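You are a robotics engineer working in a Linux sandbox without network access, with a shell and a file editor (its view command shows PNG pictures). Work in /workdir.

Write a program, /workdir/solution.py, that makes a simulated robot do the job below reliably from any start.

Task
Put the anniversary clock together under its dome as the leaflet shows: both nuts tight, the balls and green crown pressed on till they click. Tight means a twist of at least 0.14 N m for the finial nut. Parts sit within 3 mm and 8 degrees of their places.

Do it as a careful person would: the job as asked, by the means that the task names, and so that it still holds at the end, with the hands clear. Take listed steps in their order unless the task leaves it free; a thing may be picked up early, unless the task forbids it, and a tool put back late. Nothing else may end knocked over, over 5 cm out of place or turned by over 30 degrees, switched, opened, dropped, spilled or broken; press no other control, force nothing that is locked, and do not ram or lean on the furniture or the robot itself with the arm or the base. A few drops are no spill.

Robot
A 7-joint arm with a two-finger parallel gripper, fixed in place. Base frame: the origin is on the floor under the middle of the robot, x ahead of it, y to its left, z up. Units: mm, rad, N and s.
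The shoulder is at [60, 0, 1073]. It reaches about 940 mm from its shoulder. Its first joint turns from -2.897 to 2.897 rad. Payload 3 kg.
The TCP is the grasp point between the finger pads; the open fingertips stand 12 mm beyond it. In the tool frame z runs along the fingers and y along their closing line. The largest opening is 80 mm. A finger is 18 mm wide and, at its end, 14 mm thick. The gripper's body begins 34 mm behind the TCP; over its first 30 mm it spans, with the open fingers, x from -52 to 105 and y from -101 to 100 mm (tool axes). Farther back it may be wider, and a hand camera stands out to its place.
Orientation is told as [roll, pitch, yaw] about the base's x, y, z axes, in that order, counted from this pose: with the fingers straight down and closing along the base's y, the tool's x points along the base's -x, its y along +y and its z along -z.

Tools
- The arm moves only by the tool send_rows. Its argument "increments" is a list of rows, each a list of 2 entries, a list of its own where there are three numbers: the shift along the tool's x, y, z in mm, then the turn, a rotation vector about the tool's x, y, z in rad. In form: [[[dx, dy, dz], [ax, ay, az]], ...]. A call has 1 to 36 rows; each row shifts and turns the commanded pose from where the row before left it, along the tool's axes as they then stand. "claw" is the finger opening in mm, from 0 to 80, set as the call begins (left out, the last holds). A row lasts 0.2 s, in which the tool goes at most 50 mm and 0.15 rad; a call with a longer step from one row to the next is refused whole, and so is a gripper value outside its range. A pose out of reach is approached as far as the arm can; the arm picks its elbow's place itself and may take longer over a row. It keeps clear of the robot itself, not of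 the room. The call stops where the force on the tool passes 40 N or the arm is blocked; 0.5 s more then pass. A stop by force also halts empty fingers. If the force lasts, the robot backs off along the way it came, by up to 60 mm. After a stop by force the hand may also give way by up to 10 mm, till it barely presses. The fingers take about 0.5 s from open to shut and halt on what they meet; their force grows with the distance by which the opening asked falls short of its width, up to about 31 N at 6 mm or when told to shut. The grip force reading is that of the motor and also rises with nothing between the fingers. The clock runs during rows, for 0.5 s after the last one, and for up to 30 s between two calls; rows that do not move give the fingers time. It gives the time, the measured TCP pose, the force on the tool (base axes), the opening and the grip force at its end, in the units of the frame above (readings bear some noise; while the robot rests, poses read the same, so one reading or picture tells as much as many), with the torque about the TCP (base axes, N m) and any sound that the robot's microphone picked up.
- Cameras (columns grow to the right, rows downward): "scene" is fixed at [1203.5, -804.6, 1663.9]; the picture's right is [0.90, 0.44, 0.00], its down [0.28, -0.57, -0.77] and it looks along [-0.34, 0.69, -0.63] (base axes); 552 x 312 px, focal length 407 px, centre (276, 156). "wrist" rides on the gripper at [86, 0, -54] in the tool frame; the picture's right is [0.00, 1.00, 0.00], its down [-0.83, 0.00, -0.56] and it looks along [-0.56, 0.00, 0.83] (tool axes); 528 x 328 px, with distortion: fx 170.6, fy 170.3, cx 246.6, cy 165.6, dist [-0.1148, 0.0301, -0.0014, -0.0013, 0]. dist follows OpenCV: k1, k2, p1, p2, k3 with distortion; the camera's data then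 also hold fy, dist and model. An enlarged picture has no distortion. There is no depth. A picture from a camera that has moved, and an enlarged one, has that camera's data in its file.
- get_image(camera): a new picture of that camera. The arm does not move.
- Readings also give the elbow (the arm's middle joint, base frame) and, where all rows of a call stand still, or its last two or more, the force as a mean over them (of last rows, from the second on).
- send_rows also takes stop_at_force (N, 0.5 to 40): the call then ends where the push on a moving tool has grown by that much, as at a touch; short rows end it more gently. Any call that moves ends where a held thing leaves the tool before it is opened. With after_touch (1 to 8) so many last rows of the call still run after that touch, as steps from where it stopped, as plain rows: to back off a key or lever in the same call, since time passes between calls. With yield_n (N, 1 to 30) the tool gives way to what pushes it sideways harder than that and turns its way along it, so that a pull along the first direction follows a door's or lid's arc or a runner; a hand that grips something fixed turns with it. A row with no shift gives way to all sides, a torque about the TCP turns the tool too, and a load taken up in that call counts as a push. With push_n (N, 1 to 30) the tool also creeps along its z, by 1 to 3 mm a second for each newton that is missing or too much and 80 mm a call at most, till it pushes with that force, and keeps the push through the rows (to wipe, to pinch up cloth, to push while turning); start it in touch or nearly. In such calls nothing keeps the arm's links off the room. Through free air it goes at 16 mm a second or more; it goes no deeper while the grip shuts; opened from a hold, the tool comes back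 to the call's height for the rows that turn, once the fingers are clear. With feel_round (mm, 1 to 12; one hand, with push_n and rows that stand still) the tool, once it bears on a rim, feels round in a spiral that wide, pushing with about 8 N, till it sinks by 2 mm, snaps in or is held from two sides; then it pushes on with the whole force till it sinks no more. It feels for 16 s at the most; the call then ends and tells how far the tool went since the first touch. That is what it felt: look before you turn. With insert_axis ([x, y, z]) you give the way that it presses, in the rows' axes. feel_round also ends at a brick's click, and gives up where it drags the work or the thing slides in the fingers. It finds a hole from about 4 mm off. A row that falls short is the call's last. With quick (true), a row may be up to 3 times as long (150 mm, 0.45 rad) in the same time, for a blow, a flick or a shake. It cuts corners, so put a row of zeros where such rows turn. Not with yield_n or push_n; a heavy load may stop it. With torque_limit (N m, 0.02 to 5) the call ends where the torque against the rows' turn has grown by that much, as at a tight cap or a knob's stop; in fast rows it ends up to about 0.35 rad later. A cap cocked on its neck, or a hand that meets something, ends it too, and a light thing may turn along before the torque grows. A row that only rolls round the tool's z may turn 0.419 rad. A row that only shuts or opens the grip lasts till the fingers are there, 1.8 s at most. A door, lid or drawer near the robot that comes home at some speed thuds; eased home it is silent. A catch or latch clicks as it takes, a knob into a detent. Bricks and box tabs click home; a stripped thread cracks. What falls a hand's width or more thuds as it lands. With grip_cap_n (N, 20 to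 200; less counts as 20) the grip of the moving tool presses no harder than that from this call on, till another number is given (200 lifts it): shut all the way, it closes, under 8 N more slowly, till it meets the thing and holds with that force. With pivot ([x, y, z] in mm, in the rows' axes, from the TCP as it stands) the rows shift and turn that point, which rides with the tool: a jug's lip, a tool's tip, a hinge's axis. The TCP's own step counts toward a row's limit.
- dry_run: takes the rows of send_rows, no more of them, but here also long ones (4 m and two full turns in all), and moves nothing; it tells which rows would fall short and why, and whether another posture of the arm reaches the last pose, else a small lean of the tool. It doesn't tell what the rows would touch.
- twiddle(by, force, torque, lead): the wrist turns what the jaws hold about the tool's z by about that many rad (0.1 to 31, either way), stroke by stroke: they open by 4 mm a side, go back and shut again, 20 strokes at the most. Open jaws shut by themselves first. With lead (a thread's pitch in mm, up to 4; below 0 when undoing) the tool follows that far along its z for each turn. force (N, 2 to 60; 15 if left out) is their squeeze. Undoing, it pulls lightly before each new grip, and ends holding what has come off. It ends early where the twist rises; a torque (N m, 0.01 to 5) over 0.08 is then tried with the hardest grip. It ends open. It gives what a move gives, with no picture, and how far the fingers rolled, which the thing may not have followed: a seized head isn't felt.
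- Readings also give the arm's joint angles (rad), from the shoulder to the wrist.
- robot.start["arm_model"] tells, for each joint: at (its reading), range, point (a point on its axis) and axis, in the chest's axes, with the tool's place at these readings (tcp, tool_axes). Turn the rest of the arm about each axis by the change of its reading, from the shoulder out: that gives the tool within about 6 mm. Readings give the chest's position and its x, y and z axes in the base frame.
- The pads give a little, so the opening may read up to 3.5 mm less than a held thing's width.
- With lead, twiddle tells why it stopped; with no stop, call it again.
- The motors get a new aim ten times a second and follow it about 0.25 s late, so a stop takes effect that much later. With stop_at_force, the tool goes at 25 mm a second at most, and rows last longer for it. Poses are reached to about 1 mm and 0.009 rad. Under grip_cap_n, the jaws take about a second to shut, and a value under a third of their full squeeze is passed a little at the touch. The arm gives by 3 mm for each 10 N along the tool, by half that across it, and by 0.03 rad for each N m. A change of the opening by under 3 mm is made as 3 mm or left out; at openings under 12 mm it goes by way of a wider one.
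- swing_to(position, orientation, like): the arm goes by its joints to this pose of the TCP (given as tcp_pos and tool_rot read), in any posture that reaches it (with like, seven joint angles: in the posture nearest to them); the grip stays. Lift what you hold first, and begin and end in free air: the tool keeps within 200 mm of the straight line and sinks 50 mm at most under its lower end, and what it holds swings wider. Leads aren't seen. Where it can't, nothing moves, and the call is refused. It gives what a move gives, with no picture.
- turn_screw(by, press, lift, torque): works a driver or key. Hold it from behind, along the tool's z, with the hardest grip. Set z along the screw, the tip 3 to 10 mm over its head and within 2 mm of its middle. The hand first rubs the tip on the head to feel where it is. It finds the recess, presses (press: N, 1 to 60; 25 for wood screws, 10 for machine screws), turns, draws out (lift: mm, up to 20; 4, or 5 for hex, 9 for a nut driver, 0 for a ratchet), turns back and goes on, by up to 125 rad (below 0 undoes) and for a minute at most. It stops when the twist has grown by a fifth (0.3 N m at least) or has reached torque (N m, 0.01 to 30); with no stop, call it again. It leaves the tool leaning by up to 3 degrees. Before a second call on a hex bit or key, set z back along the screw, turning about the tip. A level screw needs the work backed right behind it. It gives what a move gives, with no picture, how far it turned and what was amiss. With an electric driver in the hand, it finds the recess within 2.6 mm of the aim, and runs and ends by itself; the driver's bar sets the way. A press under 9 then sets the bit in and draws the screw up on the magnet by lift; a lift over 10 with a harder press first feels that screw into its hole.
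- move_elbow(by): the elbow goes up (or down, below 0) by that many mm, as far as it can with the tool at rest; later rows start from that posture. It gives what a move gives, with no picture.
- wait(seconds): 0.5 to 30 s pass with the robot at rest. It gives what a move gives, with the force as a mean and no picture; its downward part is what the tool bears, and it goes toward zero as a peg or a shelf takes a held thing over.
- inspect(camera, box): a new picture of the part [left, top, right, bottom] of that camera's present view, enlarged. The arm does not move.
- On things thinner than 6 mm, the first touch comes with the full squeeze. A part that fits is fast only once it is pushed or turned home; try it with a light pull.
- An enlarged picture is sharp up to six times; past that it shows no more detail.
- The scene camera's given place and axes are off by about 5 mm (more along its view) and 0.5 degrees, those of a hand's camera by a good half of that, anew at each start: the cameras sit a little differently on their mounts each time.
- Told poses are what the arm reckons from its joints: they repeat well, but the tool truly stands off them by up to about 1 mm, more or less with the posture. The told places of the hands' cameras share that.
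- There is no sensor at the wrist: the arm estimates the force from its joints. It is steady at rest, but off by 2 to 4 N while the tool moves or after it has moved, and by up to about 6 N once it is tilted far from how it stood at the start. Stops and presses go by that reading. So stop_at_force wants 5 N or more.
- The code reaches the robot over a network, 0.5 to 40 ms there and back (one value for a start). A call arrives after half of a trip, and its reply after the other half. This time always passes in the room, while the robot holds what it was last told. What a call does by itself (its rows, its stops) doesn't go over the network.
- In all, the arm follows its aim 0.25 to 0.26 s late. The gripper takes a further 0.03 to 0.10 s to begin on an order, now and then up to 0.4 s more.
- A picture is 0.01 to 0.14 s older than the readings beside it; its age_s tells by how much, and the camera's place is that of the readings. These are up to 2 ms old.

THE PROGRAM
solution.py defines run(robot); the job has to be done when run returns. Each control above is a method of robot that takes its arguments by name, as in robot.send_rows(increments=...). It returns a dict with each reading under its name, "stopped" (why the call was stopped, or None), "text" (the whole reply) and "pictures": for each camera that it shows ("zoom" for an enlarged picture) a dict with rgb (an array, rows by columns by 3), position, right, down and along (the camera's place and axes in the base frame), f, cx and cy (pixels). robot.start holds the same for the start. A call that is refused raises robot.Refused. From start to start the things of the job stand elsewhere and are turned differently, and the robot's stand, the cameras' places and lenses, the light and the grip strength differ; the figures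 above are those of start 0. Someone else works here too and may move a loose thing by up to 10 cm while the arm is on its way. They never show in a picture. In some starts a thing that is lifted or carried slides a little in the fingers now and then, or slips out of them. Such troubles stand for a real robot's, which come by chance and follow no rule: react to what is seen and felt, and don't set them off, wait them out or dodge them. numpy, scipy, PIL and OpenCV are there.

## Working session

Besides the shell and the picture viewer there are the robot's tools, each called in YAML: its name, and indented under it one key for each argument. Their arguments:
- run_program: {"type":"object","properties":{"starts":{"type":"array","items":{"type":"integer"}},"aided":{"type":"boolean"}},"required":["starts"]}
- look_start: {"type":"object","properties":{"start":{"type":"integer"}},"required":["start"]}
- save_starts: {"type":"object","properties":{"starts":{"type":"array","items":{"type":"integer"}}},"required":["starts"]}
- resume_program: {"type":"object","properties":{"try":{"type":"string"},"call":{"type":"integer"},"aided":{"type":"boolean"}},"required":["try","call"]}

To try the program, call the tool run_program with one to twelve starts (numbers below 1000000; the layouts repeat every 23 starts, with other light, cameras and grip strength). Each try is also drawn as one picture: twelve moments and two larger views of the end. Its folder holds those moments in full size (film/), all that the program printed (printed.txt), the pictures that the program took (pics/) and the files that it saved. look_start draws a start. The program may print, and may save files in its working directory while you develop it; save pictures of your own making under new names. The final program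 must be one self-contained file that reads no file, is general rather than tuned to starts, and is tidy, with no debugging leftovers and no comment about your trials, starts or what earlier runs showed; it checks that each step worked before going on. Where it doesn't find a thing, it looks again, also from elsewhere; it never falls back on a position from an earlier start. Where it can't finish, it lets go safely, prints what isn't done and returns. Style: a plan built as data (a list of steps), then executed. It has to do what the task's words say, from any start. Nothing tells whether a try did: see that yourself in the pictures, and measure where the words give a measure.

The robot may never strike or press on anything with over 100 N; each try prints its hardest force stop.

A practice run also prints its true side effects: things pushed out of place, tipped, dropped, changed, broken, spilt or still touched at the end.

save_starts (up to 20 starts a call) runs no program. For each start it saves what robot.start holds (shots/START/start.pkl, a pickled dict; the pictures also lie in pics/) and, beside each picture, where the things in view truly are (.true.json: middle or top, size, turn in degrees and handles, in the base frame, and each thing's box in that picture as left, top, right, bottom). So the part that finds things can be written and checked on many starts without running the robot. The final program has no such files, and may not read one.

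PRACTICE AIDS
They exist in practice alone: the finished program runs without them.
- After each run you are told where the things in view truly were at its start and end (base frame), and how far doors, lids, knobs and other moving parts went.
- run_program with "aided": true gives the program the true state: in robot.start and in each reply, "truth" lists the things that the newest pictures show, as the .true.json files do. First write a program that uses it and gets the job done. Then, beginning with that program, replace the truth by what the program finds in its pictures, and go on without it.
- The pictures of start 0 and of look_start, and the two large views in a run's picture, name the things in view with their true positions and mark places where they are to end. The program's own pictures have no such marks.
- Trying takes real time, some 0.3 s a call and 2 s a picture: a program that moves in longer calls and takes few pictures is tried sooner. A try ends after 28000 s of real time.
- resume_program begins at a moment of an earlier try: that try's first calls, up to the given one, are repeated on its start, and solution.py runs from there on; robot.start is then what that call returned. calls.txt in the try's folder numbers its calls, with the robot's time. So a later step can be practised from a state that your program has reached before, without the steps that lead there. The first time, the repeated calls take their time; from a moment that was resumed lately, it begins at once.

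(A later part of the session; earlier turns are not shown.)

```bash
cd /workdir && wc -l src/*.py && cat src/a_geometry.py src/b_parts.py
```

```text
   309 src/a_geometry.py
    88 src/b_parts.py
   245 src/c_vision.py
   164 src/d_arm.py
    87 src/e_camera.py
   210 src/f_room.py
   264 src/g_planner.py
   209 src/h_chart.py
   203 src/i_eyes.py
   410 src/j_worker.py
    61 src/y_plan.py
  2250 total
import copy
import functools
import itertools
from dataclasses import dataclass, field, replace

import cv2
import numpy as np
from scipy.linalg import block_diag
from scipy.spatial.distance import cdist
from scipy.spatial.transform import Rotation

# ---------------------------------------------------------------------------
# Poses (4 x 4 matrices; mm and rad)
# ---------------------------------------------------------------------------

X, Y, Z = np.eye(3)
HAND_DOWN = np.diag([-1.0, 1.0, -1.0])


def frame(position=(0, 0, 0), turn=(0, 0, 0)):
    """A pose from a position and a rotation vector or matrix."""
    turn = np.array(turn, float)
    pose = np.eye(4)
    pose[:3, :3] = turn if turn.ndim == 2 else cv2.Rodrigues(turn)[0]
    pose[:3, 3] = position
    return pose


def inverse(pose):
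    return frame(-pose[:3, :3].T @ pose[:3, 3], pose[:3, :3].T)


def carry(pose, points):
    return np.asarray(points, float) @ pose[:3, :3].T + pose[:3, 3]


def shifted(pose, by):
    return frame(by) @ pose


def backed(pose, by):
    return pose @ frame(-Z * by)


def raised(pose, by):
    return shifted(pose, Z * by)


def hand_at(position, yaw, pitch=0.0):
    """A tool pose; with no pitch the fingers point down and the camera looks toward yaw."""
    return frame(position, Z * yaw) @ frame(turn=Y * pitch) @ frame(turn=HAND_DOWN)


def turned(pose, turn, about=None):
    """The pose turned about a point (its own origin unless told), in base axes."""
    about = pose[:3, 3] if about is None else np.asarray(about, float)
    return frame(about, turn) @ frame(-about) @ pose


def turn_between(start, end):
    """The rotation vector, in base axes, from one pose to another."""
    return Rotation.from_matrix(end[:3, :3] @ start[:3, :3].T).as_rotvec()


def unit(vectors):
    vectors = np.asarray(vectors, float)
    return vectors / np.maximum(np.linalg.norm(vectors, axis=-1, keepdims=True), 1e-9)


def angle_between(a, b):
    return float(np.arccos(np.clip(unit(a) @ unit(b), -1, 1)))


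def heading(vector):
    return float(np.arctan2(vector[1], vector[0]))


def level(angle):
    return np.array([np.cos(angle), np.sin(angle), 0.0])


def gap(a, b):
    """The distance between two points as seen from above."""
    return float(np.hypot(a[0] - b[0], a[1] - b[1]))


def grid(*axes):
    return np.stack(np.meshgrid(*axes, indexing="ij"), -1).reshape(-1, len(axes))


def flat_grid(reach, step, first=X, second=Y):
    steps = np.arange(-reach, reach + step / 2, step)
    return grid(steps, steps) @ np.array([first, second])


def circle(radius, count=24, centre=(0, 0), start=0.0, end=2 * np.pi):
    angles = np.linspace(start, end, count, endpoint=end - start < 6.28)
    return np.c_[np.cos(angles), np.sin(angles)] * radius + centre


def rectangle(half_x, half_y, centre=(0, 0)):
    return np.array([(1, -1), (1, 1), (-1, 1), (-1, -1)]) * (half_x, half_y) + centre


# ---------------------------------------------------------------------------
# Solids. Each tells how far a point is outside it, and which lines an eye sees.
# ---------------------------------------------------------------------------

def dots_along(starts, ends, step):
    """Points spread along straight lines, with the lines' directions."""
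    starts, ends = np.reshape(starts, (-1, 3)), np.reshape(ends, (-1, 3))
    counts = np.maximum(np.round(np.linalg.norm(ends - starts, axis=1) / step), 1).astype(int)
    line = np.repeat(np.arange(len(counts)), counts)
    share = (np.arange(len(line)) - (np.cumsum(counts) - counts)[line] + 0.5) / counts[line]
    return starts[line] + (ends - starts)[line] * share[:, None], unit(ends - starts)[line]


def dots_round(radius, height, step):
    ring = circle(1.0, max(12, int(2 * np.pi * radius / step)))
    return np.c_[ring * radius, np.full(len(ring), height)], np.c_[-ring[:, 1], ring[:, 0], np.zeros(len(ring))]


def joined(lines):
    lines = list(lines)
    return tuple(np.concatenate(column) for column in zip(*lines)) if lines else (np.zeros((0, 3)),) * 2


class Lathe:
    """A turned solid: (radius, height) corners from the bottom up, and further visible rings."""

    def __init__(self, profile, at=None, rings=(), smooth=()):
        self.profile = np.array(profile, float)
        self.at = np.eye(4) if at is None else at
        self.rings = [corner for index, corner in enumerate(profile) if index not in smooth] + list(rings)

    def outside(self, points):
        radii, heights = self.profile.T
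        across = np.hypot(points[..., 0], points[..., 1]) - np.interp(points[..., 2], heights, radii)
        return np.maximum(across, np.maximum(heights[0] - points[..., 2], points[..., 2] - heights[-1]))

    def lines(self, eye, step):
        found = [dots_round(radius, height, step) for radius, height in self.rings]
        for (r0, z0), (r1, z1) in zip(self.profile, self.profile[1:]):
            if z1 - z0 > 0.5:
                cosine = (r0 + (r1 - r0) * (eye[2] - z0) / (z1 - z0)) / max(np.hypot(eye[0], eye[1]), 1e-6)
                for side in (-1, 1) if abs(cosine) < 1 else ():
                    out = level(heading(eye) + side * np.arccos(cosine))
                    found.append(dots_along(out * r0 + Z * z0, out * r1 + Z * z1, step))
        return joined(found)

    def hull(self):
        return np.concatenate([np.c_[circle(radius), np.full(24, height)] for radius, height in self.profile])


class Sphere:
    def __init__(self, radius, at=None):
        self.radius = radius
        self.at = np.eye(4) if at is None else at

    def outside(self, points):
        return np.linalg.norm(points, axis=-1) - self.radius

    def lines(self, eye, step):
        sine = self.radius / np.linalg.norm(eye)
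        points, ways = dots_round(self.radius * np.sqrt(1 - sine ** 2), self.radius * sine, step)
        facing = frame(turn=unit(np.cross(Z, eye)) * angle_between(Z, eye))
        return carry(facing, points), carry(facing, ways)

    def hull(self):
        return np.concatenate([np.c_[circle(np.cos(up), 12), np.full(12, np.sin(up))]
                               for up in np.linspace(-1.5, 1.5, 7)]) * self.radius


class Prism:
    """A convex outline (counterclockwise) drawn out between two heights."""

    def __init__(self, outline, bottom, top, at=None):
        self.outline, self.bottom, self.top = np.array(outline, float), bottom, top
        self.at = np.eye(4) if at is None else at
        sides = np.roll(self.outline, -1, 0) - self.outline
        self.normals = unit(np.c_[sides[:, 1], -sides[:, 0]])
        self.offsets = (self.normals * self.outline).sum(1)

    def outside(self, points):
        across = (self.normals @ points.reshape(-1, 3)[:, :2].T - self.offsets[:, None]).max(0).reshape(points.shape[:-1])
        return np.maximum(across, np.maximum(self.bottom - points[..., 2], points[..., 2] - self.top))

    def lines(self, eye, step):
        low, high = np.split(self.hull(), 2)
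        facing = self.normals @ eye[:2] > self.offsets
        upright = (facing != np.roll(facing, 1)) | ((self.normals * np.roll(self.normals, 1, 0)).sum(1) < 0.6)
        return dots_along(np.r_[low, high, low[upright]],
                          np.r_[np.roll(low, -1, 0), np.roll(high, -1, 0), high[upright]], step)

    def hull(self):
        return np.concatenate([np.c_[self.outline, np.full(len(self.outline), height)]
                               for height in (self.bottom, self.top)])


class Rings:
    """Visible circles that bound no solid of their own, such as the mouths of holes."""

    def __init__(self, rings, at=None):
        self.rings = rings
        self.at = np.eye(4) if at is None else at

    def lines(self, eye, step):
        return joined(dots_round(radius, height, step) for radius, height in self.rings)


class Horizon:
    """The line along which a mirror ball shows the edge of the table that it lies on."""

    def __init__(self, ball):
        self.radius, self.at = ball.radius, ball.at

    def lines(self, eye, step):
        ways = circle(1.0, int(4 * self.radius / step)) @ np.array([X, Y]) - 0.03 * Z
        points = self.radius * unit(ways + unit(eye - self.radius * unit(ways + unit(eye))))
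        return points, unit(np.roll(points, -1, 0) - np.roll(points, 1, 0))


class Strokes:
    """Visible straight lines, each given by its two ends."""

    def __init__(self, ends):
        self.ends, self.at = np.array(ends, float), np.eye(4)

    def lines(self, eye, step):
        return dots_along(self.ends[:, 0], self.ends[:, 1], step)


class Shape:
    """A rigid set of solids; step is the spacing of the points on its lines."""

    def __init__(self, solids, marks=(), step=1.0, marks_only=False):
        self.solids, self.marks, self.step = list(solids), list(marks), step
        self.drawn = self.marks if marks_only else self.solids + self.marks
        self.inward = [inverse(solid.at) for solid in self.solids]
        self.boxes = [(solid.hull().min(0), solid.hull().max(0)) for solid in self.solids]
        self.hulls = [carry(solid.at, solid.hull()) for solid in self.solids]
        corners = np.concatenate(self.hulls)
        self.low, self.high = corners.min(0), corners.max(0)
        self.middle = (self.low + self.high) / 2
        self.radius = float(np.linalg.norm(corners - self.middle, axis=1).max())

    def outside(self, pose, points, within=30.0):
        """How far the points lie outside the shape at this pose; far ones only count as far."""
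        local = carry(inverse(pose), points)
        beyond = np.maximum(self.low - local, local - self.high)
        result = np.maximum(np.maximum(beyond[..., 0], beyond[..., 1]), beyond[..., 2])
        near = result < within
        if near.any():
            result[near] = np.min([solid.outside(carry(inward, local[near]))
                                   for solid, inward in zip(self.solids, self.inward)], axis=0)
        return result

    def skin(self):
        """Points spread over the surface."""
        spacing, here = 2 * self.step, np.eye(4)
        axes = [np.arange(low - spacing / 3, high + spacing, spacing) for low, high in zip(self.low, self.high)]
        points = np.stack(np.meshgrid(*axes), -1).reshape(-1, 3)
        points = points[np.abs(self.outside(here, points)) < 0.55 * spacing]
        slopes = unit(np.stack([self.outside(here, points + 0.1 * axis) - self.outside(here, points - 0.1 * axis)
                                for axis in np.eye(3)], 1))
        points = points - slopes * self.outside(here, points)[:, None]
        return np.r_[points[np.abs(self.outside(here, points)) < 0.3], np.concatenate(self.hulls)]

    def lines(self, pose, eye):
        found = []
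        for piece in self.drawn:
            place = pose @ piece.at
            points, ways = piece.lines(carry(inverse(place), eye), self.step)
            found.append((carry(place, points), ways @ place[:3, :3].T))
        return joined(found)

    def hides(self, pose, points, eye, margin=-0.15):
        """Which of the points the shape at this pose hides from the eye."""
        hidden = np.zeros(len(points), bool)
        ways, middle = unit(eye - points), carry(pose, self.middle)
        along = np.maximum(((middle - points) * ways).sum(1, keepdims=True), 0)
        if not (np.linalg.norm(points + ways * along - middle, axis=1) < self.radius + margin).any():
            return hidden
        for solid, inward, box in zip(self.solids, self.inward, self.boxes):
            inward = inward @ inverse(pose)
            starts, slopes = carry(inward, points), ways @ inward[:3, :3].T + 1e-9
            first, second = (((corner + side * margin - starts) / slopes).T for corner, side in zip(box, (-1, 1)))
            near = np.minimum(first, second).max(0).clip(0.5)
            far = np.minimum(np.maximum(first, second).min(0), np.linalg.norm(eye - points, axis=1))
            hit = np.flatnonzero((far > near) & ~hidden)
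            if len(hit):
                depths = near[hit, None] + (far - near)[hit, None] * np.linspace(0.03, 0.97, 14)
                hidden[hit] = (solid.outside(starts[hit, None] + slopes[hit, None] * depths[..., None]) < margin).any(1)
        return hidden


def placed(pieces, pose):
    """Copies of solids or marks, moved to a pose."""
    copies = [copy.copy(piece) for piece in pieces]
    for piece in copies:
        piece.at = pose @ piece.at
    return copies


def resting(shape, turn, floor=0.0):
    """The shape so turned, with its middle over the origin and its lowest point on the floor."""
    pose = turn @ frame(-shape.middle)
    return raised(pose, floor - carry(pose, np.concatenate(shape.hulls))[:, 2].min())


# ---------------------------------------------------------------------------
# The kit and what else stands on the table. A part's z is its axis as built, from its underside.
# ---------------------------------------------------------------------------

ROD_X, ROD_TOP, PLINTH_TOP = 48.0, 121.0, 31.0
PIN_CIRCLE, BOARD_TOP = 26.0, 10.7


def pin(radius, bottom, top, x=0.0, y=0.0):
    return Lathe([(radius, bottom), (radius, top - 1.1), (radius - 1.1, top)], frame((x, y, 0)), smooth=(0, 1))


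def stadium(half_length, radius):
    return np.r_[circle(radius, 11, (half_length - radius, 0), -np.pi / 2, np.pi / 2),
                 circle(radius, 11, (radius - half_length, 0), np.pi / 2, 1.5 * np.pi)]


def quarter(index):
    return frame(turn=Z * index * np.pi / 2)


BASE_SHAPE = Shape(
    [Lathe([(81.6, 0), (81.6, 8.5), (75, 21.1), (64.75, 21.11), (64.75, 27.4), (61.8, PLINTH_TOP)], smooth=(0, 1, 3)),
     Lathe([(6.2, PLINTH_TOP), (6.2, 33.8)], smooth=(0,)), pin(2.2, 33.8, 60)]
    + [Lathe([(3, PLINTH_TOP), (3, 105), (3, ROD_TOP - 1.2), (1.8, ROD_TOP)], frame(X * side * ROD_X), smooth=(0, 2))
       for side in (-1, 1)], step=2.0)
PENDULUM_SHAPE = Shape(
    [Lathe([(10, 0), (10, 5.7), (5.2, 9.9), (5.2, 40), (7.35, 43.1), (7.35, 52.6), (3, 57.8)], smooth=(0, 3))]
    + [solid for k in range(4) for solid in (
        Lathe([(5.95, 0), (5.95, 4.9)], quarter(k) @ frame(X * PIN_CIRCLE)),
        pin(2.25, 4.9, 14.3, *level(k * np.pi / 2)[:2] * PIN_CIRCLE),
        Prism(rectangle(7, 3.05, (15, 0)), 0.5, 3.5, quarter(k)))], step=1.0)
BALL_SHAPE = Shape([Sphere(9.8, frame(Z * 8.3))], step=0.5)
LOOSE_BALL_SHAPE = Shape(BALL_SHAPE.solids, [Horizon(*BALL_SHAPE.solids)], step=0.5)
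BALL_MOUTH = ((5.9, 8.2), (4.1, 8.2), (2.7, 6.7))
FOOT_SHAPE = Shape([Lathe([(10.5, 0), (10.5, 12)])], [Rings([(5.35, 0), (5.35, 12)])], step=0.8)
PILLAR_SHAPE = Shape([Lathe([(7.9, 0), (7.9, 62)])], [Rings([(5.3, 0), (5.3, 62)])], step=1.0)
PLATFORM_SHAPE = Shape([Prism(stadium(60, 17), 0, 4.1), pin(2.45, 4.1, 14, -13), pin(2.45, 4.1, 14, 13)],
                       [Rings([(4.3, 0), (4.3, 4.1)], frame(X * side * ROD_X)) for side in (-1, 1)], step=1.5)
NUT_SHAPE = Shape([Lathe([(9.55, 0), (9.55, 12.9), (5.4, 15.9), (6.9, 20.9), (1.3, 30)])], [Rings([(4.55, 0)])], step=0.7)
MOVEMENT_SHAPE = Shape(
    [Lathe([(29, -15.9), (30, -14.9), (30, 11.2), (31.8, 11.3), (31.8, 15.7), (29.1, 16.9)],
           frame(Z * 41, X * np.pi / 2), smooth=(2,)),
     Prism(rectangle(23.5, 14.4), 0, 12), Lathe([(7, 70), (7, 74)], smooth=(0,)), pin(2.4, 74, 82.2)], step=1.5)
CROWN_SHAPE = Shape([Lathe([(8.45, 0), (8.45, 11.1), (4.2, 13.2)], smooth=(2,)), Sphere(7.25, frame(Z * 19.3)),
                     Lathe([(3, 25.6), (0.4, 31.2)], smooth=(0, 1))], [Rings([(3.9, 0)])], step=0.7)
DOME_SHAPE = Shape(
    [Lathe([(69, 0), (69, 2.5)], smooth=(0,)), Lathe([(67.3, 2.5), (67.3, 145.3)], smooth=(0, 1)),
     Sphere(67.3, frame(Z * 145.3)),
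     Lathe([(11.7, 209.5), (11.7, 212.7), (5.3, 216.2), (5.3, 221.3), (11.45, 225.6), (11.45, 235), (6, 240.3)],
           smooth=(0,))], step=2.0)
BOARD_SHAPE = Shape([Prism(rectangle(110, 55), 0, BOARD_TOP)]
                    + [pin(2.4, BOARD_TOP, 19, x, y) for x in (-75, -25, 25, 75) for y in (-26, 26)], step=3.0)
REST_SHAPE = Shape([Prism(rectangle(60, 30), 0, 5.2)] + [Prism(rectangle(4, 30, (x, 0)), 5.2, 17) for x in (-34, 34)],
                   step=2.0)
LEAFLET_SHAPE = Shape([Prism(rectangle(211, 152, (0, 152)), -2, 0, frame(Z * 2, X * np.pi / 3))], step=6.0)


def across_hand(outline, low, high):
    """A solid with an (x, z) outline in the tool's frame, between two places on the closing line."""
    return Prism(outline, -max(low, high), -min(low, high), frame(turn=X * np.pi / 2))


def finger_solids(side, face):
    tip = [(-9, -6), (9, -6), (9, 10.5), (7.5, 12), (-7.5, 12), (-9, 10.5)]
    return [across_hand(outline, side * (face + inner), side * (face + outer)) for outline, inner, outer in (
        (tip, 0, 14.5), (rectangle(10, 4.5, (0, -10.5)), 9, 21), (rectangle(11, 9.5, (0, -24.5)), 11, 26))]


FINGERS = {side: Shape(finger_solids(side, 0)) for side in (-1, 1)}
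FINGER_LINES = {side: Shape([Prism(rectangle(7, 4, (0, side * 5)), -4, 11)], [Strokes(np.array([
    [(8.87, 9.45, -4.87), (8.87, 9.45, 10)], [(9.17, 14.32, -4.87), (9.17, 14.32, 10)],
    [(7.37, 2, 12), (7.37, 12.8, 12)], [(-7.67, 2, -4.87), (-7.67, 7.45, -4.87)]]) * (1, side, 1))], 0.5, True)
    for side in (-1, 1)}
PALM = Shape([across_hand([(-29, -112), (29, -112), (24.5, -70), (20.5, -45), (15.5, -34), (-15.5, -34),
                           (-20.5, -45), (-24.5, -70)], -102, 102)])


@functools.cache
def hand_shape(opening):
    """The gripper with its camera, in the tool's frame."""
    return Shape(PALM.solids + finger_solids(-1, opening / 2) + finger_solids(1, opening / 2) + [
        Prism(rectangle(11, 15, (-41, 0)), -84, -45),
        across_hand([(90, -83), (110, -68), (94, -47), (74, -61)], -15, 15),
        across_hand([(28, -99), (82, -76), (78, -65), (24, -88)], -6, 6),
        Lathe([(45, -200), (45, -108)]), Prism(rectangle(36, 30, (0, -62)), -152, -108)])
```

```bash
cd /workdir && cat src/d_arm.py src/f_room.py src/g_planner.py
```

```text
# ---------------------------------------------------------------------------
# The arm: its joints, and moving it along paths of tool poses
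# ---------------------------------------------------------------------------

class Trouble(Exception):
    """A step did not go as it should."""


class NoWay(Trouble):
    """The arm can't get where it was to go."""


class Joints:
    """The arm's model: where the tool is for some joint angles, and the other way round."""

    MARGIN = 0.07
    STRETCHED = 0.6

    def __init__(self, start):
        model = start["arm_model"]
        chest = frame(start["chest position"], np.array(start["chest axes"]).T)
        self.zero = np.array(model["at"])
        self.points = carry(chest, model["point"])
        self.axes = unit(np.array(model["axis"]) @ chest[:3, :3].T)
        self.tool = chest @ frame(model["tcp"], Rotation.from_matrix(np.array(model["tool_axes"]).T).as_matrix())
        self.low, self.high = (np.array(model["range"]) + (self.MARGIN, -self.MARGIN)).T
        self.low[3] = self.STRETCHED
        self.shoulder = self.points[1]

    def forward(self, angles):
        """Tool poses, and each joint's point and axis, for rows of joint angles."""
        angles = np.atleast_2d(angles)
        pose = np.tile(np.eye(4), (len(angles), 1, 1))
        points, axes = [], []
        for point, axis, angle in zip(self.points, self.axes, (angles - self.zero).T):
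            points.append(pose[:, :3, :3] @ point + pose[:, :3, 3])
            axes.append(pose[:, :3, :3] @ axis)
            cross = np.cross(np.eye(3), axis)
            link = np.tile(np.eye(4), (len(angles), 1, 1))
            link[:, :3, :3] += np.sin(angle)[:, None, None] * cross + (1 - np.cos(angle))[:, None, None] * (cross @ cross)
            link[:, :3, 3] = point - link[:, :3, :3] @ point
            pose = pose @ link
        return pose @ self.tool, np.stack(points, 1), np.stack(axes, 1)

    def first_guess(self, poses):
        """Elbow-up angles that point the arm at each pose and turn the hand its way."""
        wrist = poses[:, :3, 3] - 200 * poses[:, :3, 2] - self.shoulder
        angles = np.tile([0.0, 0.3, 0.0, 1.9, 0.0, 0.94, 0.0], (len(poses), 1))
        angles[:, 0] = np.arctan2(wrist[:, 1], wrist[:, 0])
        left = Rotation.from_matrix(self.forward(angles)[0][:, :3, :3].transpose(0, 2, 1) @ poses[:, :3, :3]).as_quat()
        middle = (self.low[6] + self.high[6]) / 2
        angles[:, 6] = (2 * np.arctan2(left[:, 2], left[:, 3]) - middle + np.pi) % (2 * np.pi) - np.pi + middle
        return angles

    def solve(self, poses, near=None):
        """Joint angles for each pose, and whether they reach it. Without near, the elbow is kept up."""
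        poses = np.reshape(poses, (-1, 4, 4))
        angles = self.first_guess(poses) if near is None else np.array(np.broadcast_to(near, (len(poses), 7)), float)
        ease = np.array([1, 1, 0.1 if near is None else 0.5, 1, 1, 1, 1])
        for _ in range(40):
            angles = np.clip(angles, self.low, self.high)
            reached, points, axes = self.forward(angles)
            miss = np.c_[(poses[:, :3, 3] - reached[:, :3, 3]) / 300,
                         Rotation.from_matrix(poses[:, :3, :3] @ reached[:, :3, :3].transpose(0, 2, 1)).as_rotvec()]
            if np.abs(miss).max() < 2e-4:
                break
            slopes = np.concatenate([np.cross(axes, reached[:, None, :3, 3] - points) / 300, axes], 2) * ease[:, None]
            step = (slopes @ np.linalg.solve(slopes.transpose(0, 2, 1) @ slopes + 4e-4 * np.eye(6), miss[..., None]))
            step = step[..., 0] * ease
            angles = angles + step / np.maximum(np.abs(step).max(1, keepdims=True) / 0.35, 1)
        return np.clip(angles, self.low, self.high), (np.abs(miss).max(1) < 2e-3) & (np.abs(angles[:, 2]) < 0.9)

    def links(self, angles):
        """Points along the forearm and wrist, each standing for a ball of LINK_RADIUS."""
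        points = self.forward(angles)[1]
        elbow, wrist, flange = points[:, 3], points[:, 5], points[:, 6]
        back = flange + unit(flange - self.forward(angles)[0][:, :3, 3]) * 107
        return np.stack([elbow + (wrist - elbow) * share for share in np.linspace(0, 1, 8)] + [back], 1)


LINK_RADIUS = 70.0
LEVERS = np.array([800, 800, 600, 550, 250, 250, 120])


def joint_line(start, end, stride=12.0):
    """Postures from one to another, without the first, between which the hand goes about a stride."""
    return np.linspace(start, end, int(np.linalg.norm((end - start) * LEVERS) / stride) + 2)[1:]


def between(start, end, stride=20.0):
    """Poses along the straight way from one pose to another, without the first."""
    shift, turn = end[:3, 3] - start[:3, 3], turn_between(start, end)
    count = max(1, int(np.ceil(max(np.linalg.norm(shift) / stride, np.linalg.norm(turn) / (0.003 * stride)))))
    return [shifted(turned(start, turn * k / count), shift * k / count) for k in range(1, count + 1)]


class Arm:
    """Sends the robot's calls and keeps its newest readings."""

    def __init__(self, robot):
        self.robot = robot
        self.joints = Joints(robot.start)
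        self.clicks = 0
        self.take(robot.start)
        self.aim = self.pose

    def take(self, reply):
        self.reply = reply
        self.pose = frame(reply["tcp_pos"], Rotation.from_euler("xyz", reply["tool_rot"]).as_matrix() @ HAND_DOWN)
        self.angles = np.array(reply["joint angles"])
        self.opening = reply["grip_width"]
        self.force = np.array(reply.get("mean force", reply["force"]), float)
        self.clicks += "snap" in str(reply.get("heard"))
        return reply

    def call(self, tool, **arguments):
        """Use a control that leaves the arm's aim wherever the tool ends."""
        reply = self.take(getattr(self.robot, tool)(**arguments))
        self.aim = self.pose
        return reply

    def follow(self, poses, stride=45.0, rest=0, **options):
        """Move through the poses. Tells whether it came to the last one without a stop."""
        steps = []
        for pose in poses:
            steps += between(steps[-1] if steps else self.aim, pose, stride)
        steps += [steps[-1] if steps else self.aim] * rest
        while steps:
            batch, steps = steps[:36], steps[36:]
            moves = [inverse(before) @ after for before, after in zip([self.aim] + batch, batch)]
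            rows = [[move[:3, 3].tolist(), Rotation.from_matrix(move[:3, :3]).as_rotvec().tolist()] for move in moves]
            self.take(self.robot.send_rows(increments=rows, **options))
            self.aim = batch[-1]
            if self.reply["stopped"] or "out of reach" in self.reply["text"]:
                self.aim = self.pose
                return False
        return True

    def swing(self, pose, angles):
        """Go to the pose by the joints, ending in the given posture. Tells whether it came there."""
        orientation = Rotation.from_matrix(pose[:3, :3] @ HAND_DOWN).as_euler("xyz")
        try:
            self.call("swing_to", position=pose[:3, 3].tolist(), orientation=orientation.tolist(), like=angles.tolist())
        except self.robot.Refused:
            return self.follow([*self.joints.forward(joint_line(self.angles, angles, 25))[0][:-1], pose])
        if self.reply["stopped"]:
            return False
        self.aim = pose
        return True

    def trimmed(self, goal, here, point=np.zeros(3)):
        """The goal, shifted so as to make up for what a point of the tool now misses its place in another pose by."""
        miss = carry(here, point) - carry(self.pose, point)
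        return shifted(goal, np.clip(miss, -2, 2))

    def feel(self):
        """Push lightly straight down, feeling round till what is held sinks as far as it goes."""
        self.call("send_rows", increments=[[[0, 0, 0], [0, 0, 0]]] * 5, push_n=8, feel_round=4,
                  insert_axis=(-self.pose[2, :3]).tolist())

    def grip(self, opening, **options):
        self.follow([], rest=2, claw=float(np.clip(opening, 0, 80)), **options)


# ---------------------------------------------------------------------------
# Kinds of things, the ways to hold them, and what is known to stand where
# ---------------------------------------------------------------------------

ROUND = 24
UPRIGHT, LYING = np.eye(4), frame(turn=Y * np.pi / 2)


@dataclass(eq=False)
class Hold:
    """A way to hold a part: the tool's pose in the part's frame, and the part's width there."""
    pose: np.ndarray
    width: float
    cost: float = 0.0


def holds(point, width, leans, depths, spins=range(0, 360, 360 // ROUND), cost=0.0, asides=(0,)):
    """Holds across a part's axis. The hand spins about the axis and leans (degrees) about its closing line; the
    gripped point lies one of the depths beyond the TCP (the first is the best) and maybe aside from the pads' middle."""
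    return [Hold(frame(point, Z * np.radians(spin)) @ frame(turn=Y * np.radians(lean)) @ frame(turn=HAND_DOWN)
                 @ frame((aside, 0, -depth)), width, cost + 0.05 * abs(depth - depths[0]))
            for spin in spins for lean in leans for depth in depths for aside in asides]


@dataclass(eq=False)
class Kind:
    """turns: in how many equal steps about its axis it fits alike. rests: the turns in which it can lie.
    sections: the heights at which its colour is looked for. berth: the room to leave round it.
    holds: those to build it in with. pinch_at: where else it can be held to move it on the table."""
    name: str
    shape: Shape
    colour: str = "brass"
    count: int = 1
    turns: int = ROUND
    rests: tuple = (UPRIGHT,)
    either_way_up: bool = False
    sections: tuple = ()
    berth: float = 0.0
    holds: list = field(default_factory=list)
    pinch_at: tuple = ()


BASE = Kind("base", BASE_SHAPE, turns=2, sections=(8,))
PENDULUM = Kind("pendulum", PENDULUM_SHAPE, turns=4, pinch_at=(Z * 48,),
                holds=holds(Z * 48, 14.7, (0, -15, 15, -30, 30, 45), (3.5,)))
BALL = Kind("ball", BALL_SHAPE, "pale", 4, sections=(12,), pinch_at=(Z * 8.3,),
            holds=holds(Z * 8.3, 19, (-10, 10, -17, 17, -25, 25, 35), (5, 7.5))
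            + holds(Z * 8.3, 19, (-12, 12, 20), (7,), cost=0.7, asides=(-3.5, 3.5)))
FOOT = Kind("foot", FOOT_SHAPE, count=2, rests=(UPRIGHT, LYING), either_way_up=True, pinch_at=(Z * 7,),
            holds=holds(Z * 6, 21, (0, -15, 15), (7.5, 9.5)) + holds(Z * 7.5, 21, (-30, 30), (9,))
            + holds(Z * 6, 21, (-90, 90, -60, 60), (3.5, 7), cost=0.5))
PILLAR = Kind("pillar", PILLAR_SHAPE, "green", 2, rests=(UPRIGHT, LYING), either_way_up=True,
              pinch_at=(Z * 9, Z * 31, Z * 53), holds=holds(Z * 53, 15.7, (0, -90, 90), (3.5, 6))
              + holds(Z * 53, 15.7, (-15, 15, -30, 30, 45, 60, -60), (3.5, 7.5), cost=0.2))
PLATFORM = Kind("platform", PLATFORM_SHAPE, turns=2, sections=(3,), pinch_at=((-13, 0, 11), (13, 0, 11)),
                holds=holds(Z * 2, 34, (0, -15, 15), (11, 12.5), (0, 180))
                + holds(Z * 11, 31, (0, -15, 15, -30, 30), (7, 9.5), (90, 270), cost=0.5)
                + holds(Z * 2, 34, (0,), (11, 12.5), (0, 180), cost=0.8, asides=(-28, 28)))
NUT = Kind("nut", NUT_SHAPE, count=2, rests=(UPRIGHT, LYING), pinch_at=(Z * 6.4, Z * 20),
           holds=holds(Z * 6.4, 19, (0, -90, 90), (3.5, 7))
           + holds(Z * 6.4, 19, (-75, 75, -60, 60, 45, -45), (5, 7.5), cost=1.0))
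MOVEMENT = Kind("movement", MOVEMENT_SHAPE, "any", turns=1, sections=(6, 30, 55), pinch_at=(Z * 81.7,),
                holds=holds(Z * 54, 32.8, (0, -15, 15, -30, 30), (3.5,), (0, 180))
                + holds(Z * 41, 60, (-28, 28), (6,), (90, 270), cost=0.8))
CROWN = Kind("crown", CROWN_SHAPE, "green", rests=(UPRIGHT, frame(turn=Y * np.radians(97))), pinch_at=(Z * 7, Z * 19),
             holds=holds(Z * 9, 17, (0, -90, 90), (3.5, 5.5, 7))
             + holds(Z * 9, 17, (-75, 75, -60, 60, 45, -45), (5.5, 8), cost=1.0))
DOME = Kind("dome", DOME_SHAPE, "any", sections=(2,), berth=4,
            holds=holds(Z * 230, 23, (0, -15, 15, -30, 30, 45, -45, 60, -60), (3.5,)))
BOARD = Kind("board", BOARD_SHAPE, "wood", turns=2)
REST = Kind("rest", REST_SHAPE, "any", turns=2, sections=(4,))
LEAFLET = Kind("leaflet", LEAFLET_SHAPE, "pale", turns=1, sections=(4,), berth=3)
COLUMN = Kind("robot's own column", Shape([Lathe([(100, -333), (100, 70)])], step=10.0), berth=10)
PARTS = (BASE, PENDULUM, BALL, FOOT, PILLAR, PLATFORM, NUT, MOVEMENT, CROWN, DOME)


@dataclass(eq=False)
class Thing:
    """doubt: by how far its pose may be off. built: it is on the clock. fast: nothing more is to be done to it.
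    members: the things that it stands for, where it is a group."""
    kind: Kind
    pose: np.ndarray
    doubt: float = 0.0
    built: bool = False
    fast: bool = False
    members: tuple = ()

    @property
    def middle(self):
        return carry(self.pose, self.kind.shape.middle)

    @property
    def corners(self):
        return carry(self.pose, np.concatenate(self.kind.shape.hulls))

    @property
    def looks(self):
        return LOOSE_BALL_SHAPE if self.kind is BALL and not self.built else self.kind.shape

    @property
    def tilt(self):
        return angle_between(self.pose[:3, 2], Z)


def distance_from(thing, points):
    """How far the points lie outside the thing's outline as seen from above."""
    outline = cv2.convexHull(np.float32(thing.corners[:, :2]))
    return -np.array([cv2.pointPolygonTest(outline, (float(x), float(y)), True) for x, y, _ in points])


def pinches(thing):
    """Holds from any side on a thing as it lies, closing about square on its surface."""
    skin, found = carry(thing.pose, thing.kind.shape.skin), []
    for rank, point in enumerate(carry(thing.pose, np.reshape(thing.kind.pinch_at, (-1, 3)))):
        for yaw, pitch, depth in grid(np.radians(range(0, 360, 15)), np.radians([0, -15, 15, -30, 30, 40]), (5, 8)):
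            tool = hand_at(point, yaw, pitch) @ frame(-Z * depth)
            x, y, z = carry(inverse(tool), skin).T
            across = y[(np.abs(x) < 9) & (z < 12) & (z > -5)]
            askew = abs(np.sin(2 * angle_between(tool[:3, 1], thing.pose[:3, 2])))
            if askew < 0.6:
                found.append(Hold(inverse(thing.pose) @ tool @ frame(Y * (across.min() + across.max()) / 2), np.ptp(across),
                                  1 + 2 * askew + 2 * abs(tool[:3, 1] @ thing.pose[:3, 2]) + 0.3 * rank + 0.05 * depth))
    return found


class Room:
    """The things on the table, and the one in the hand with the hold on it."""

    def __init__(self):
        self.table = 740.0
        self.things, self.lost = [], []
        self.bare_points = np.zeros((0, 3))
        self.held, self.grasp = None, None

    def all(self, kind):
        return [thing for thing in self.things if thing.kind is kind]

    def loose(self, kind):
        return [thing for thing in self.all(kind) if not thing.built]

    def built(self):
        return [thing for thing in self.things if thing.built]
< truncated lines 309-390 >
... 0.0
    slide: float = 0.0


@dataclass(eq=False)
class Access:
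    """How the hand gets at a part: its pose and opening, and the arm's posture."""
    pose: np.ndarray
    angles: np.ndarray
    opening: float
    cost: float


@dataclass(eq=False)
class Move:
    hold: Hold
    seat: Seat
    take: Access
    put: Access
    cost: float


class Planner:
    def __init__(self, arm, camera, room):
        self.arm, self.joints, self.camera, self.room = arm, arm.joints, camera, room

    def obstacles(self, *without):
        column = Thing(COLUMN, frame(self.joints.shoulder))
        return Obstacles(self.room.standing(*without) + [column], self.room.table)

    def postures(self, poses):
        """For each tool pose the joint angles, and a cost that is infinite where it can't be reached."""
        flat = np.reshape(poses, (-1, 4, 4))
        _, first, back = np.unique(np.round(flat.reshape(-1, 16), 2) + 0.0, axis=0, return_index=True, return_inverse=True)
        flat = flat[first]
        angles, costs = np.zeros((len(flat), 7)), np.full(len(flat), np.inf)
        above = (Obstacles([], self.room.table).headroom(hand_shape(30), flat) > -0.5) & (flat[:, 2, 2] < 0.2)
        if above.any():
            angles[above], reached = self.joints.solve(flat[above])
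            slack = np.minimum(angles - self.joints.low, self.joints.high - angles)[above]
            cost = (0.4 * np.arccos(np.clip(-flat[above, 2, 2], -1, 1)) + 12 * (np.maximum(0.35 - slack, 0) ** 2).sum(1)
                    + np.abs(angles[above]) @ (0, 0, 0.5, 0, 0.15, 0, 0) + np.maximum(0.3 - angles[above, 5], 0))
            costs[above] = np.where(reached, cost, np.inf)
        return angles[back.ravel()].reshape(*np.shape(poses)[:-2], 7), costs[back.ravel()].reshape(np.shape(poses)[:-2])

    def access(self, pose, angles, width, others, part, rise):
        """Check the ways along the fingers and straight up from a hold on a part; None where they are blocked."""
        along = [backed(pose, by) for by in (0, 15, 35, HOVER)]
        above = [raised(pose, by) for by in np.linspace(0, rise, 2 + int(rise / 30))[1:]]
        part = Obstacles([part], self.room.table, lambda _: -6)
        best = None
        for spare in (7.0, 3.5) if width else (0.0,):
            opening, least = min(round(width + 2 * spare), 80), 10.0
            for obstacles, path in ((others, along + above), (part, along)):
                for step in path:
                    floor = 0.8 if obstacles is others else 7
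                    room = obstacles.clearance(hand_shape(opening), step) if least > 0 else 0
                    least = min(least, room) if room > floor else 0
            cost = 0.25 * max(4 - least, 0) ** 2 + 0.03 * (10 - least) + 0.2 * (spare == 3.5)
            if least > 0 and (best is None or cost < best.cost):
                best = Access(pose, angles, opening, cost)
            if least >= 4:
                break
        if best is not None:
            ends, reached = self.joints.solve([along[-1], above[-1]], angles)
            if (reached.all() and np.abs(ends - angles).max() < 1.0
                    and others.link_clearance(self.joints.links(np.r_[ends, [angles]])) > 0):
                return best
        return None

    def reach(self, thing, choices, rise=10.0):
        """The best of some holds on a thing that stays where it is, with its access; None where there is none."""
        poses = thing.pose @ np.reshape([hold.pose for hold in choices], (-1, 4, 4))
        angles, costs = self.postures(poses)
        costs = costs + [hold.cost for hold in choices] + 0.02 * np.abs(angles - self.arm.angles).sum(1)
        others, best, least = self.obstacles(thing), None, np.inf
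        for index in np.argsort(costs):
            if costs[index] >= least:
                break
            access = self.access(poses[index], angles[index], choices[index].width, others, thing, rise)
            if access and costs[index] + access.cost < least:
                best, least = (choices[index], access), costs[index] + access.cost
        return best

    def move(self, thing, seats, choices):
        """The best way to bring a thing to one of the seats in one of the holds; None where there is none."""
        in_hand, kind = thing is self.room.held, thing.kind
        others = self.obstacles(thing)
        grips = np.array([hold.pose for hold in choices])
        take_angles, take_costs = (np.array([self.arm.angles]), np.zeros(1)) if in_hand else self.postures(thing.pose @ grips)
        usable = np.flatnonzero(np.isfinite(take_costs))
        goals = [replace(seat, pose=seat.pose @ frame(turn=Z * 2 * np.pi * k / kind.turns))
                 for seat in seats for k in range(kind.turns if seat.pose[2, 2] > 0.9 else 1)]
        if not len(usable) or not goals:
            return None
        puts = np.array([goal.pose for goal in goals])[:, None] @ grips[usable]
        put_angles, costs = self.postures(puts)
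        costs = (costs + (take_costs + [hold.cost for hold in choices])[usable] + [[goal.cost] for goal in goals]
                 + 0.04 * np.abs(put_angles - take_angles[usable]).sum(-1))
        known = {}

        def checked(pose, angles, width, place, rise):
            key = (np.round(pose, 1) + 0.0).tobytes()
            if key not in known:
                known[key] = self.access(pose, angles, width, others, Thing(kind, place), rise)
            return known[key]

        best = None
        for row, column in zip(*np.unravel_index(np.argsort(costs, axis=None), costs.shape)):
            if costs[row, column] >= (best.cost if best else np.inf):
                break
            goal, index = goals[row], usable[column]
            hold = choices[index]
            take = (Access(self.arm.pose, self.arm.angles, hold.width, 0.0) if in_hand
                    else checked(thing.pose @ hold.pose, take_angles[index], hold.width, thing.pose, LIFT))
            put = take and checked(puts[row, column], put_angles[row, column], hold.width, goal.pose, goal.travel + LIFT)
            if put and (best is None or costs[row, column] + take.cost + put.cost < best.cost):
                best = Move(hold, goal, take, put, costs[row, column] + take.cost + put.cost)
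        return best

    def free_spots(self, thing, count=3):
        """Points of the bare table, well apart, with room round them and in easy reach."""
        points = self.room.bare_points
        room = np.min([distance_from(other, points) for other in self.room.standing(thing)], axis=0) - thing.kind.shape.radius
        merit = np.minimum(room, 110) - 0.3 * np.abs(np.linalg.norm((points - self.joints.shoulder)[:, :2], axis=1) - 520)
        merit[room < 15] = -np.inf
        chosen = []
        while len(chosen) < count and np.isfinite(merit).any():
            chosen.append(points[np.argmax(merit)])
            merit[np.linalg.norm(points - chosen[-1], axis=1) < 80] = -np.inf
        return [np.array([*point[:2], self.room.table]) for point in chosen]

    def table_seats(self, thing, rest):
        """Seats at any heading on free spots of the table, for the thing in one of its resting turns.
        A lying thing keeps the side down that is down now, or else the one away from the hand."""
        down = -thing.pose[2, :3] if thing is not self.room.held else self.room.grasp.pose[:3, 2]
        turn = rest if rest is UPRIGHT else rest @ frame(turn=-Z * heading(down))
        yaws = [0] if rest is UPRIGHT and thing.kind.turns == ROUND else np.radians(range(0, 360, 30))
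        return [Seat(shifted(resting(thing.kind.shape, frame(turn=Z * yaw) @ turn), spot), 0.0, 0.1 * rank)
                for rank, spot in enumerate(self.free_spots(thing)) for yaw in yaws]

    def bodies(self):
        """The shapes that move with the tool, with their poses in its frame."""
        hand = [(hand_shape(round(self.arm.opening)), np.eye(4))]
        return hand + ([(self.room.held.kind.shape, inverse(self.room.grasp.pose))] if self.room.held else [])

    def room_at(self, obstacles, poses, allowances=0.0, enough=-np.inf):
        """The least gap, plus each pose's allowance, round the hand and what it holds. It stops under enough."""
        poses = np.reshape(poses, (-1, 4, 4))
        allowances = np.broadcast_to(allowances, len(poses))
        least = min((obstacles.headroom(shape, poses @ place) + allowances).min() for shape, place in self.bodies())
        for (pose, allowance), (shape, place) in itertools.product(zip(poses, allowances), self.bodies()):
            if least >= enough:
                least = min(least, obstacles.clearance(shape, pose @ place) + allowance)
        return least

    def viewpoints(self, thing, distance, pitches=(0.0, -0.3, 0.3), row=-0.1):
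        """Tool poses, with their postures, that show the thing, each from another direction than those before.
        row tells how far down the picture it is to appear, in focal lengths."""
        target, mount = thing.middle, self.camera.mount
        outward = heading(target - self.joints.shoulder)
        poses = np.array([hand_at((0, 0, 0), outward + yaw, pitch)
                          for yaw in np.radians(range(0, 360, 30)) for pitch in pitches for _ in range(3)])
        ranges = distance + np.resize([0, 50, 120], len(poses))
        sights = poses[:, :3, :3] @ mount[:3, :3] @ unit([0, row, 1])
        poses[:, :3, 3] = target - sights * ranges[:, None] - poses[:, :3, :3] @ mount[:3, 3]
        angles, costs = self.postures(poses)
        costs = (0.3 * costs + (ranges - distance) / 100 + 0.05 * np.abs(angles - self.arm.angles).sum(1)
                 + np.tile(np.repeat(0.15 * np.arange(len(pitches)), 3), 12))
        dots = thing.corners[::max(1, len(thing.corners) // 20)]
        obstacles, checked = self.obstacles(), set()
        while np.isfinite(costs).any():
            index = int(np.argmin(costs))
            if index in checked:
                yield poses[index], angles[index]
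                costs = costs + 6 * np.maximum(sights @ sights[index] - 0.45, 0) ** 2
                costs[index] = np.inf
            elif (self.room_at(obstacles, poses[index], 0, WAY_GAP) < WAY_GAP
                  or obstacles.link_clearance(self.joints.links(angles[index])) < 0):
                costs[index] = np.inf
            else:
                eye = (poses[index] @ mount)[:3, 3]
                costs[index] += 3 * np.any([other.kind.shape.hides(other.pose, dots, eye) for other
                                            in self.room.standing(thing, *thing.members)] or [[0]], axis=0).mean()
                costs[index] += 0.02 * (WAY_GAP - min(self.room_at(self.round_dome(), poses[index]), WAY_GAP))
                checked.add(index)

    def round_dome(self):
        """The loose dome with a wide berth, since it is tall and may have been moved."""
        return Obstacles([dome for dome in self.room.loose(DOME) if dome is not self.room.held], 0.0, lambda _: 70)

    def is_clear(self, obstacles, poses, share):
        """Whether a way keeps that share of the wanted gap. Near its ends it may be as tight as it is at them."""
        wanted = np.full(len(poses), WAY_GAP)
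        for end in (poses[0], poses[-1]):
            away = np.linalg.norm((poses - end)[:, :3] * (80, 80, 80, 1) * [[1], [1], [0.3]], axis=(1, 2))
            wanted = np.minimum(wanted, self.room_at(obstacles, end) + 0.15 * away)
        return self.room_at(obstacles, poses, 1 - np.minimum(share * wanted, wanted), 0) > 0

    def ways(self, goal, angles):
        """Ever higher ways to the goal (up, across and down), each as the postures at its corners and its tool poses."""
        ends, obstacles, shoulder = (self.arm.pose, goal), self.obstacles(), self.joints.shoulder
        lowest = min(end[2, 3] for end in ends)
        if gap(goal[:3, 3], self.arm.pose[:3, 3]) > 100:
            lowest = max(lowest, *(end[2, 3] + CRUISE - obstacles.headroom(shape, end @ place)
                                   for end in ends for shape, place in self.bodies()))
        for rise, inward in itertools.product((0, 40, 90, 150, 220, 300, 380), (0, 0.6)):
            vias = [shifted(end, Z * max(lowest + rise - end[2, 3], 0) - level(heading(end[:3, 3] - shoulder))
                            * inward * (gap(end[:3, 3], shoulder) - 550)) for end in ends]
            postures, reached = self.joints.solve(vias, [self.arm.angles, angles])
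            corners = [self.arm.angles, *postures, angles]
            way = np.concatenate([[self.arm.angles]] + [joint_line(*pair) for pair in zip(corners, corners[1:])])
            if reached.all() and obstacles.link_clearance(self.joints.links(way[::3])) > -10:
                yield corners, self.joints.forward(way)[0]

    def route(self, goal, angles):
        """The corners of the lowest way that is well clear, or else of one that will do; None where there is none."""
        obstacles, dome, tight = self.obstacles(), self.round_dome(), []
        for corners, poses in self.ways(goal, angles):
            if self.is_clear(obstacles, poses, 0.85) and self.is_clear(dome, poses[::3], 0.1):
                return corners
            tight.append((corners, poses))
        return next((corners for share in (0.85, 0.5) for corners, poses in tight if self.is_clear(obstacles, poses, share)), None)

    def draw_back(self):
        """Take the hand straight out of a tight place, along the freest of a few lines. Tells whether it did."""
        here, obstacles = self.arm.pose, self.obstacles()
        inward = -level(heading(here[:3, 3] - self.joints.shoulder))
        lines = [between(here, shifted(here, 100 * unit(way)), 10)
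                 for way in (Z, -here[:3, 2], Z - here[:3, 2], Z + inward, 2 * Z + inward)]
        lines = [line for line in lines if self.joints.solve(line[-1], self.arm.angles)[1].all()]
        rooms = [min(self.room_at(obstacles, line), 5) for line in lines]
        if not lines or max(rooms) < min(self.room_at(obstacles, here), 3) - 1.5:
            return False
        return self.arm.follow(lines[np.argmax(rooms)][-1:], 5, stop_at_force=TOUCH)

    def travel(self, goal, near=None):
        """Bring the tool to a pose in free air, in a posture near the given one."""
        angles = self.joints.solve(goal, near)[0][0]
        corners = self.route(goal, angles)
        if corners is None and self.arm.pose[2, 3] < self.room.table + 300 and self.draw_back():
            corners = self.route(goal, angles)
        if corners is None:
            raise NoWay("there is no clear way for the arm")
        stops = [stop for start, end in zip(corners, corners[1:]) if np.linalg.norm((end - start) * LEVERS) > 8
                 for stop in joint_line(start, end, 650)][:-1] + corners[-1:]
        for pose, posture in zip([*self.joints.forward(stops)[0][:-1], goal], stops):
            if not self.arm.swing(pose, posture):
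                raise Trouble(f"the arm was stopped on its way ({self.arm.reply['stopped']})")
```

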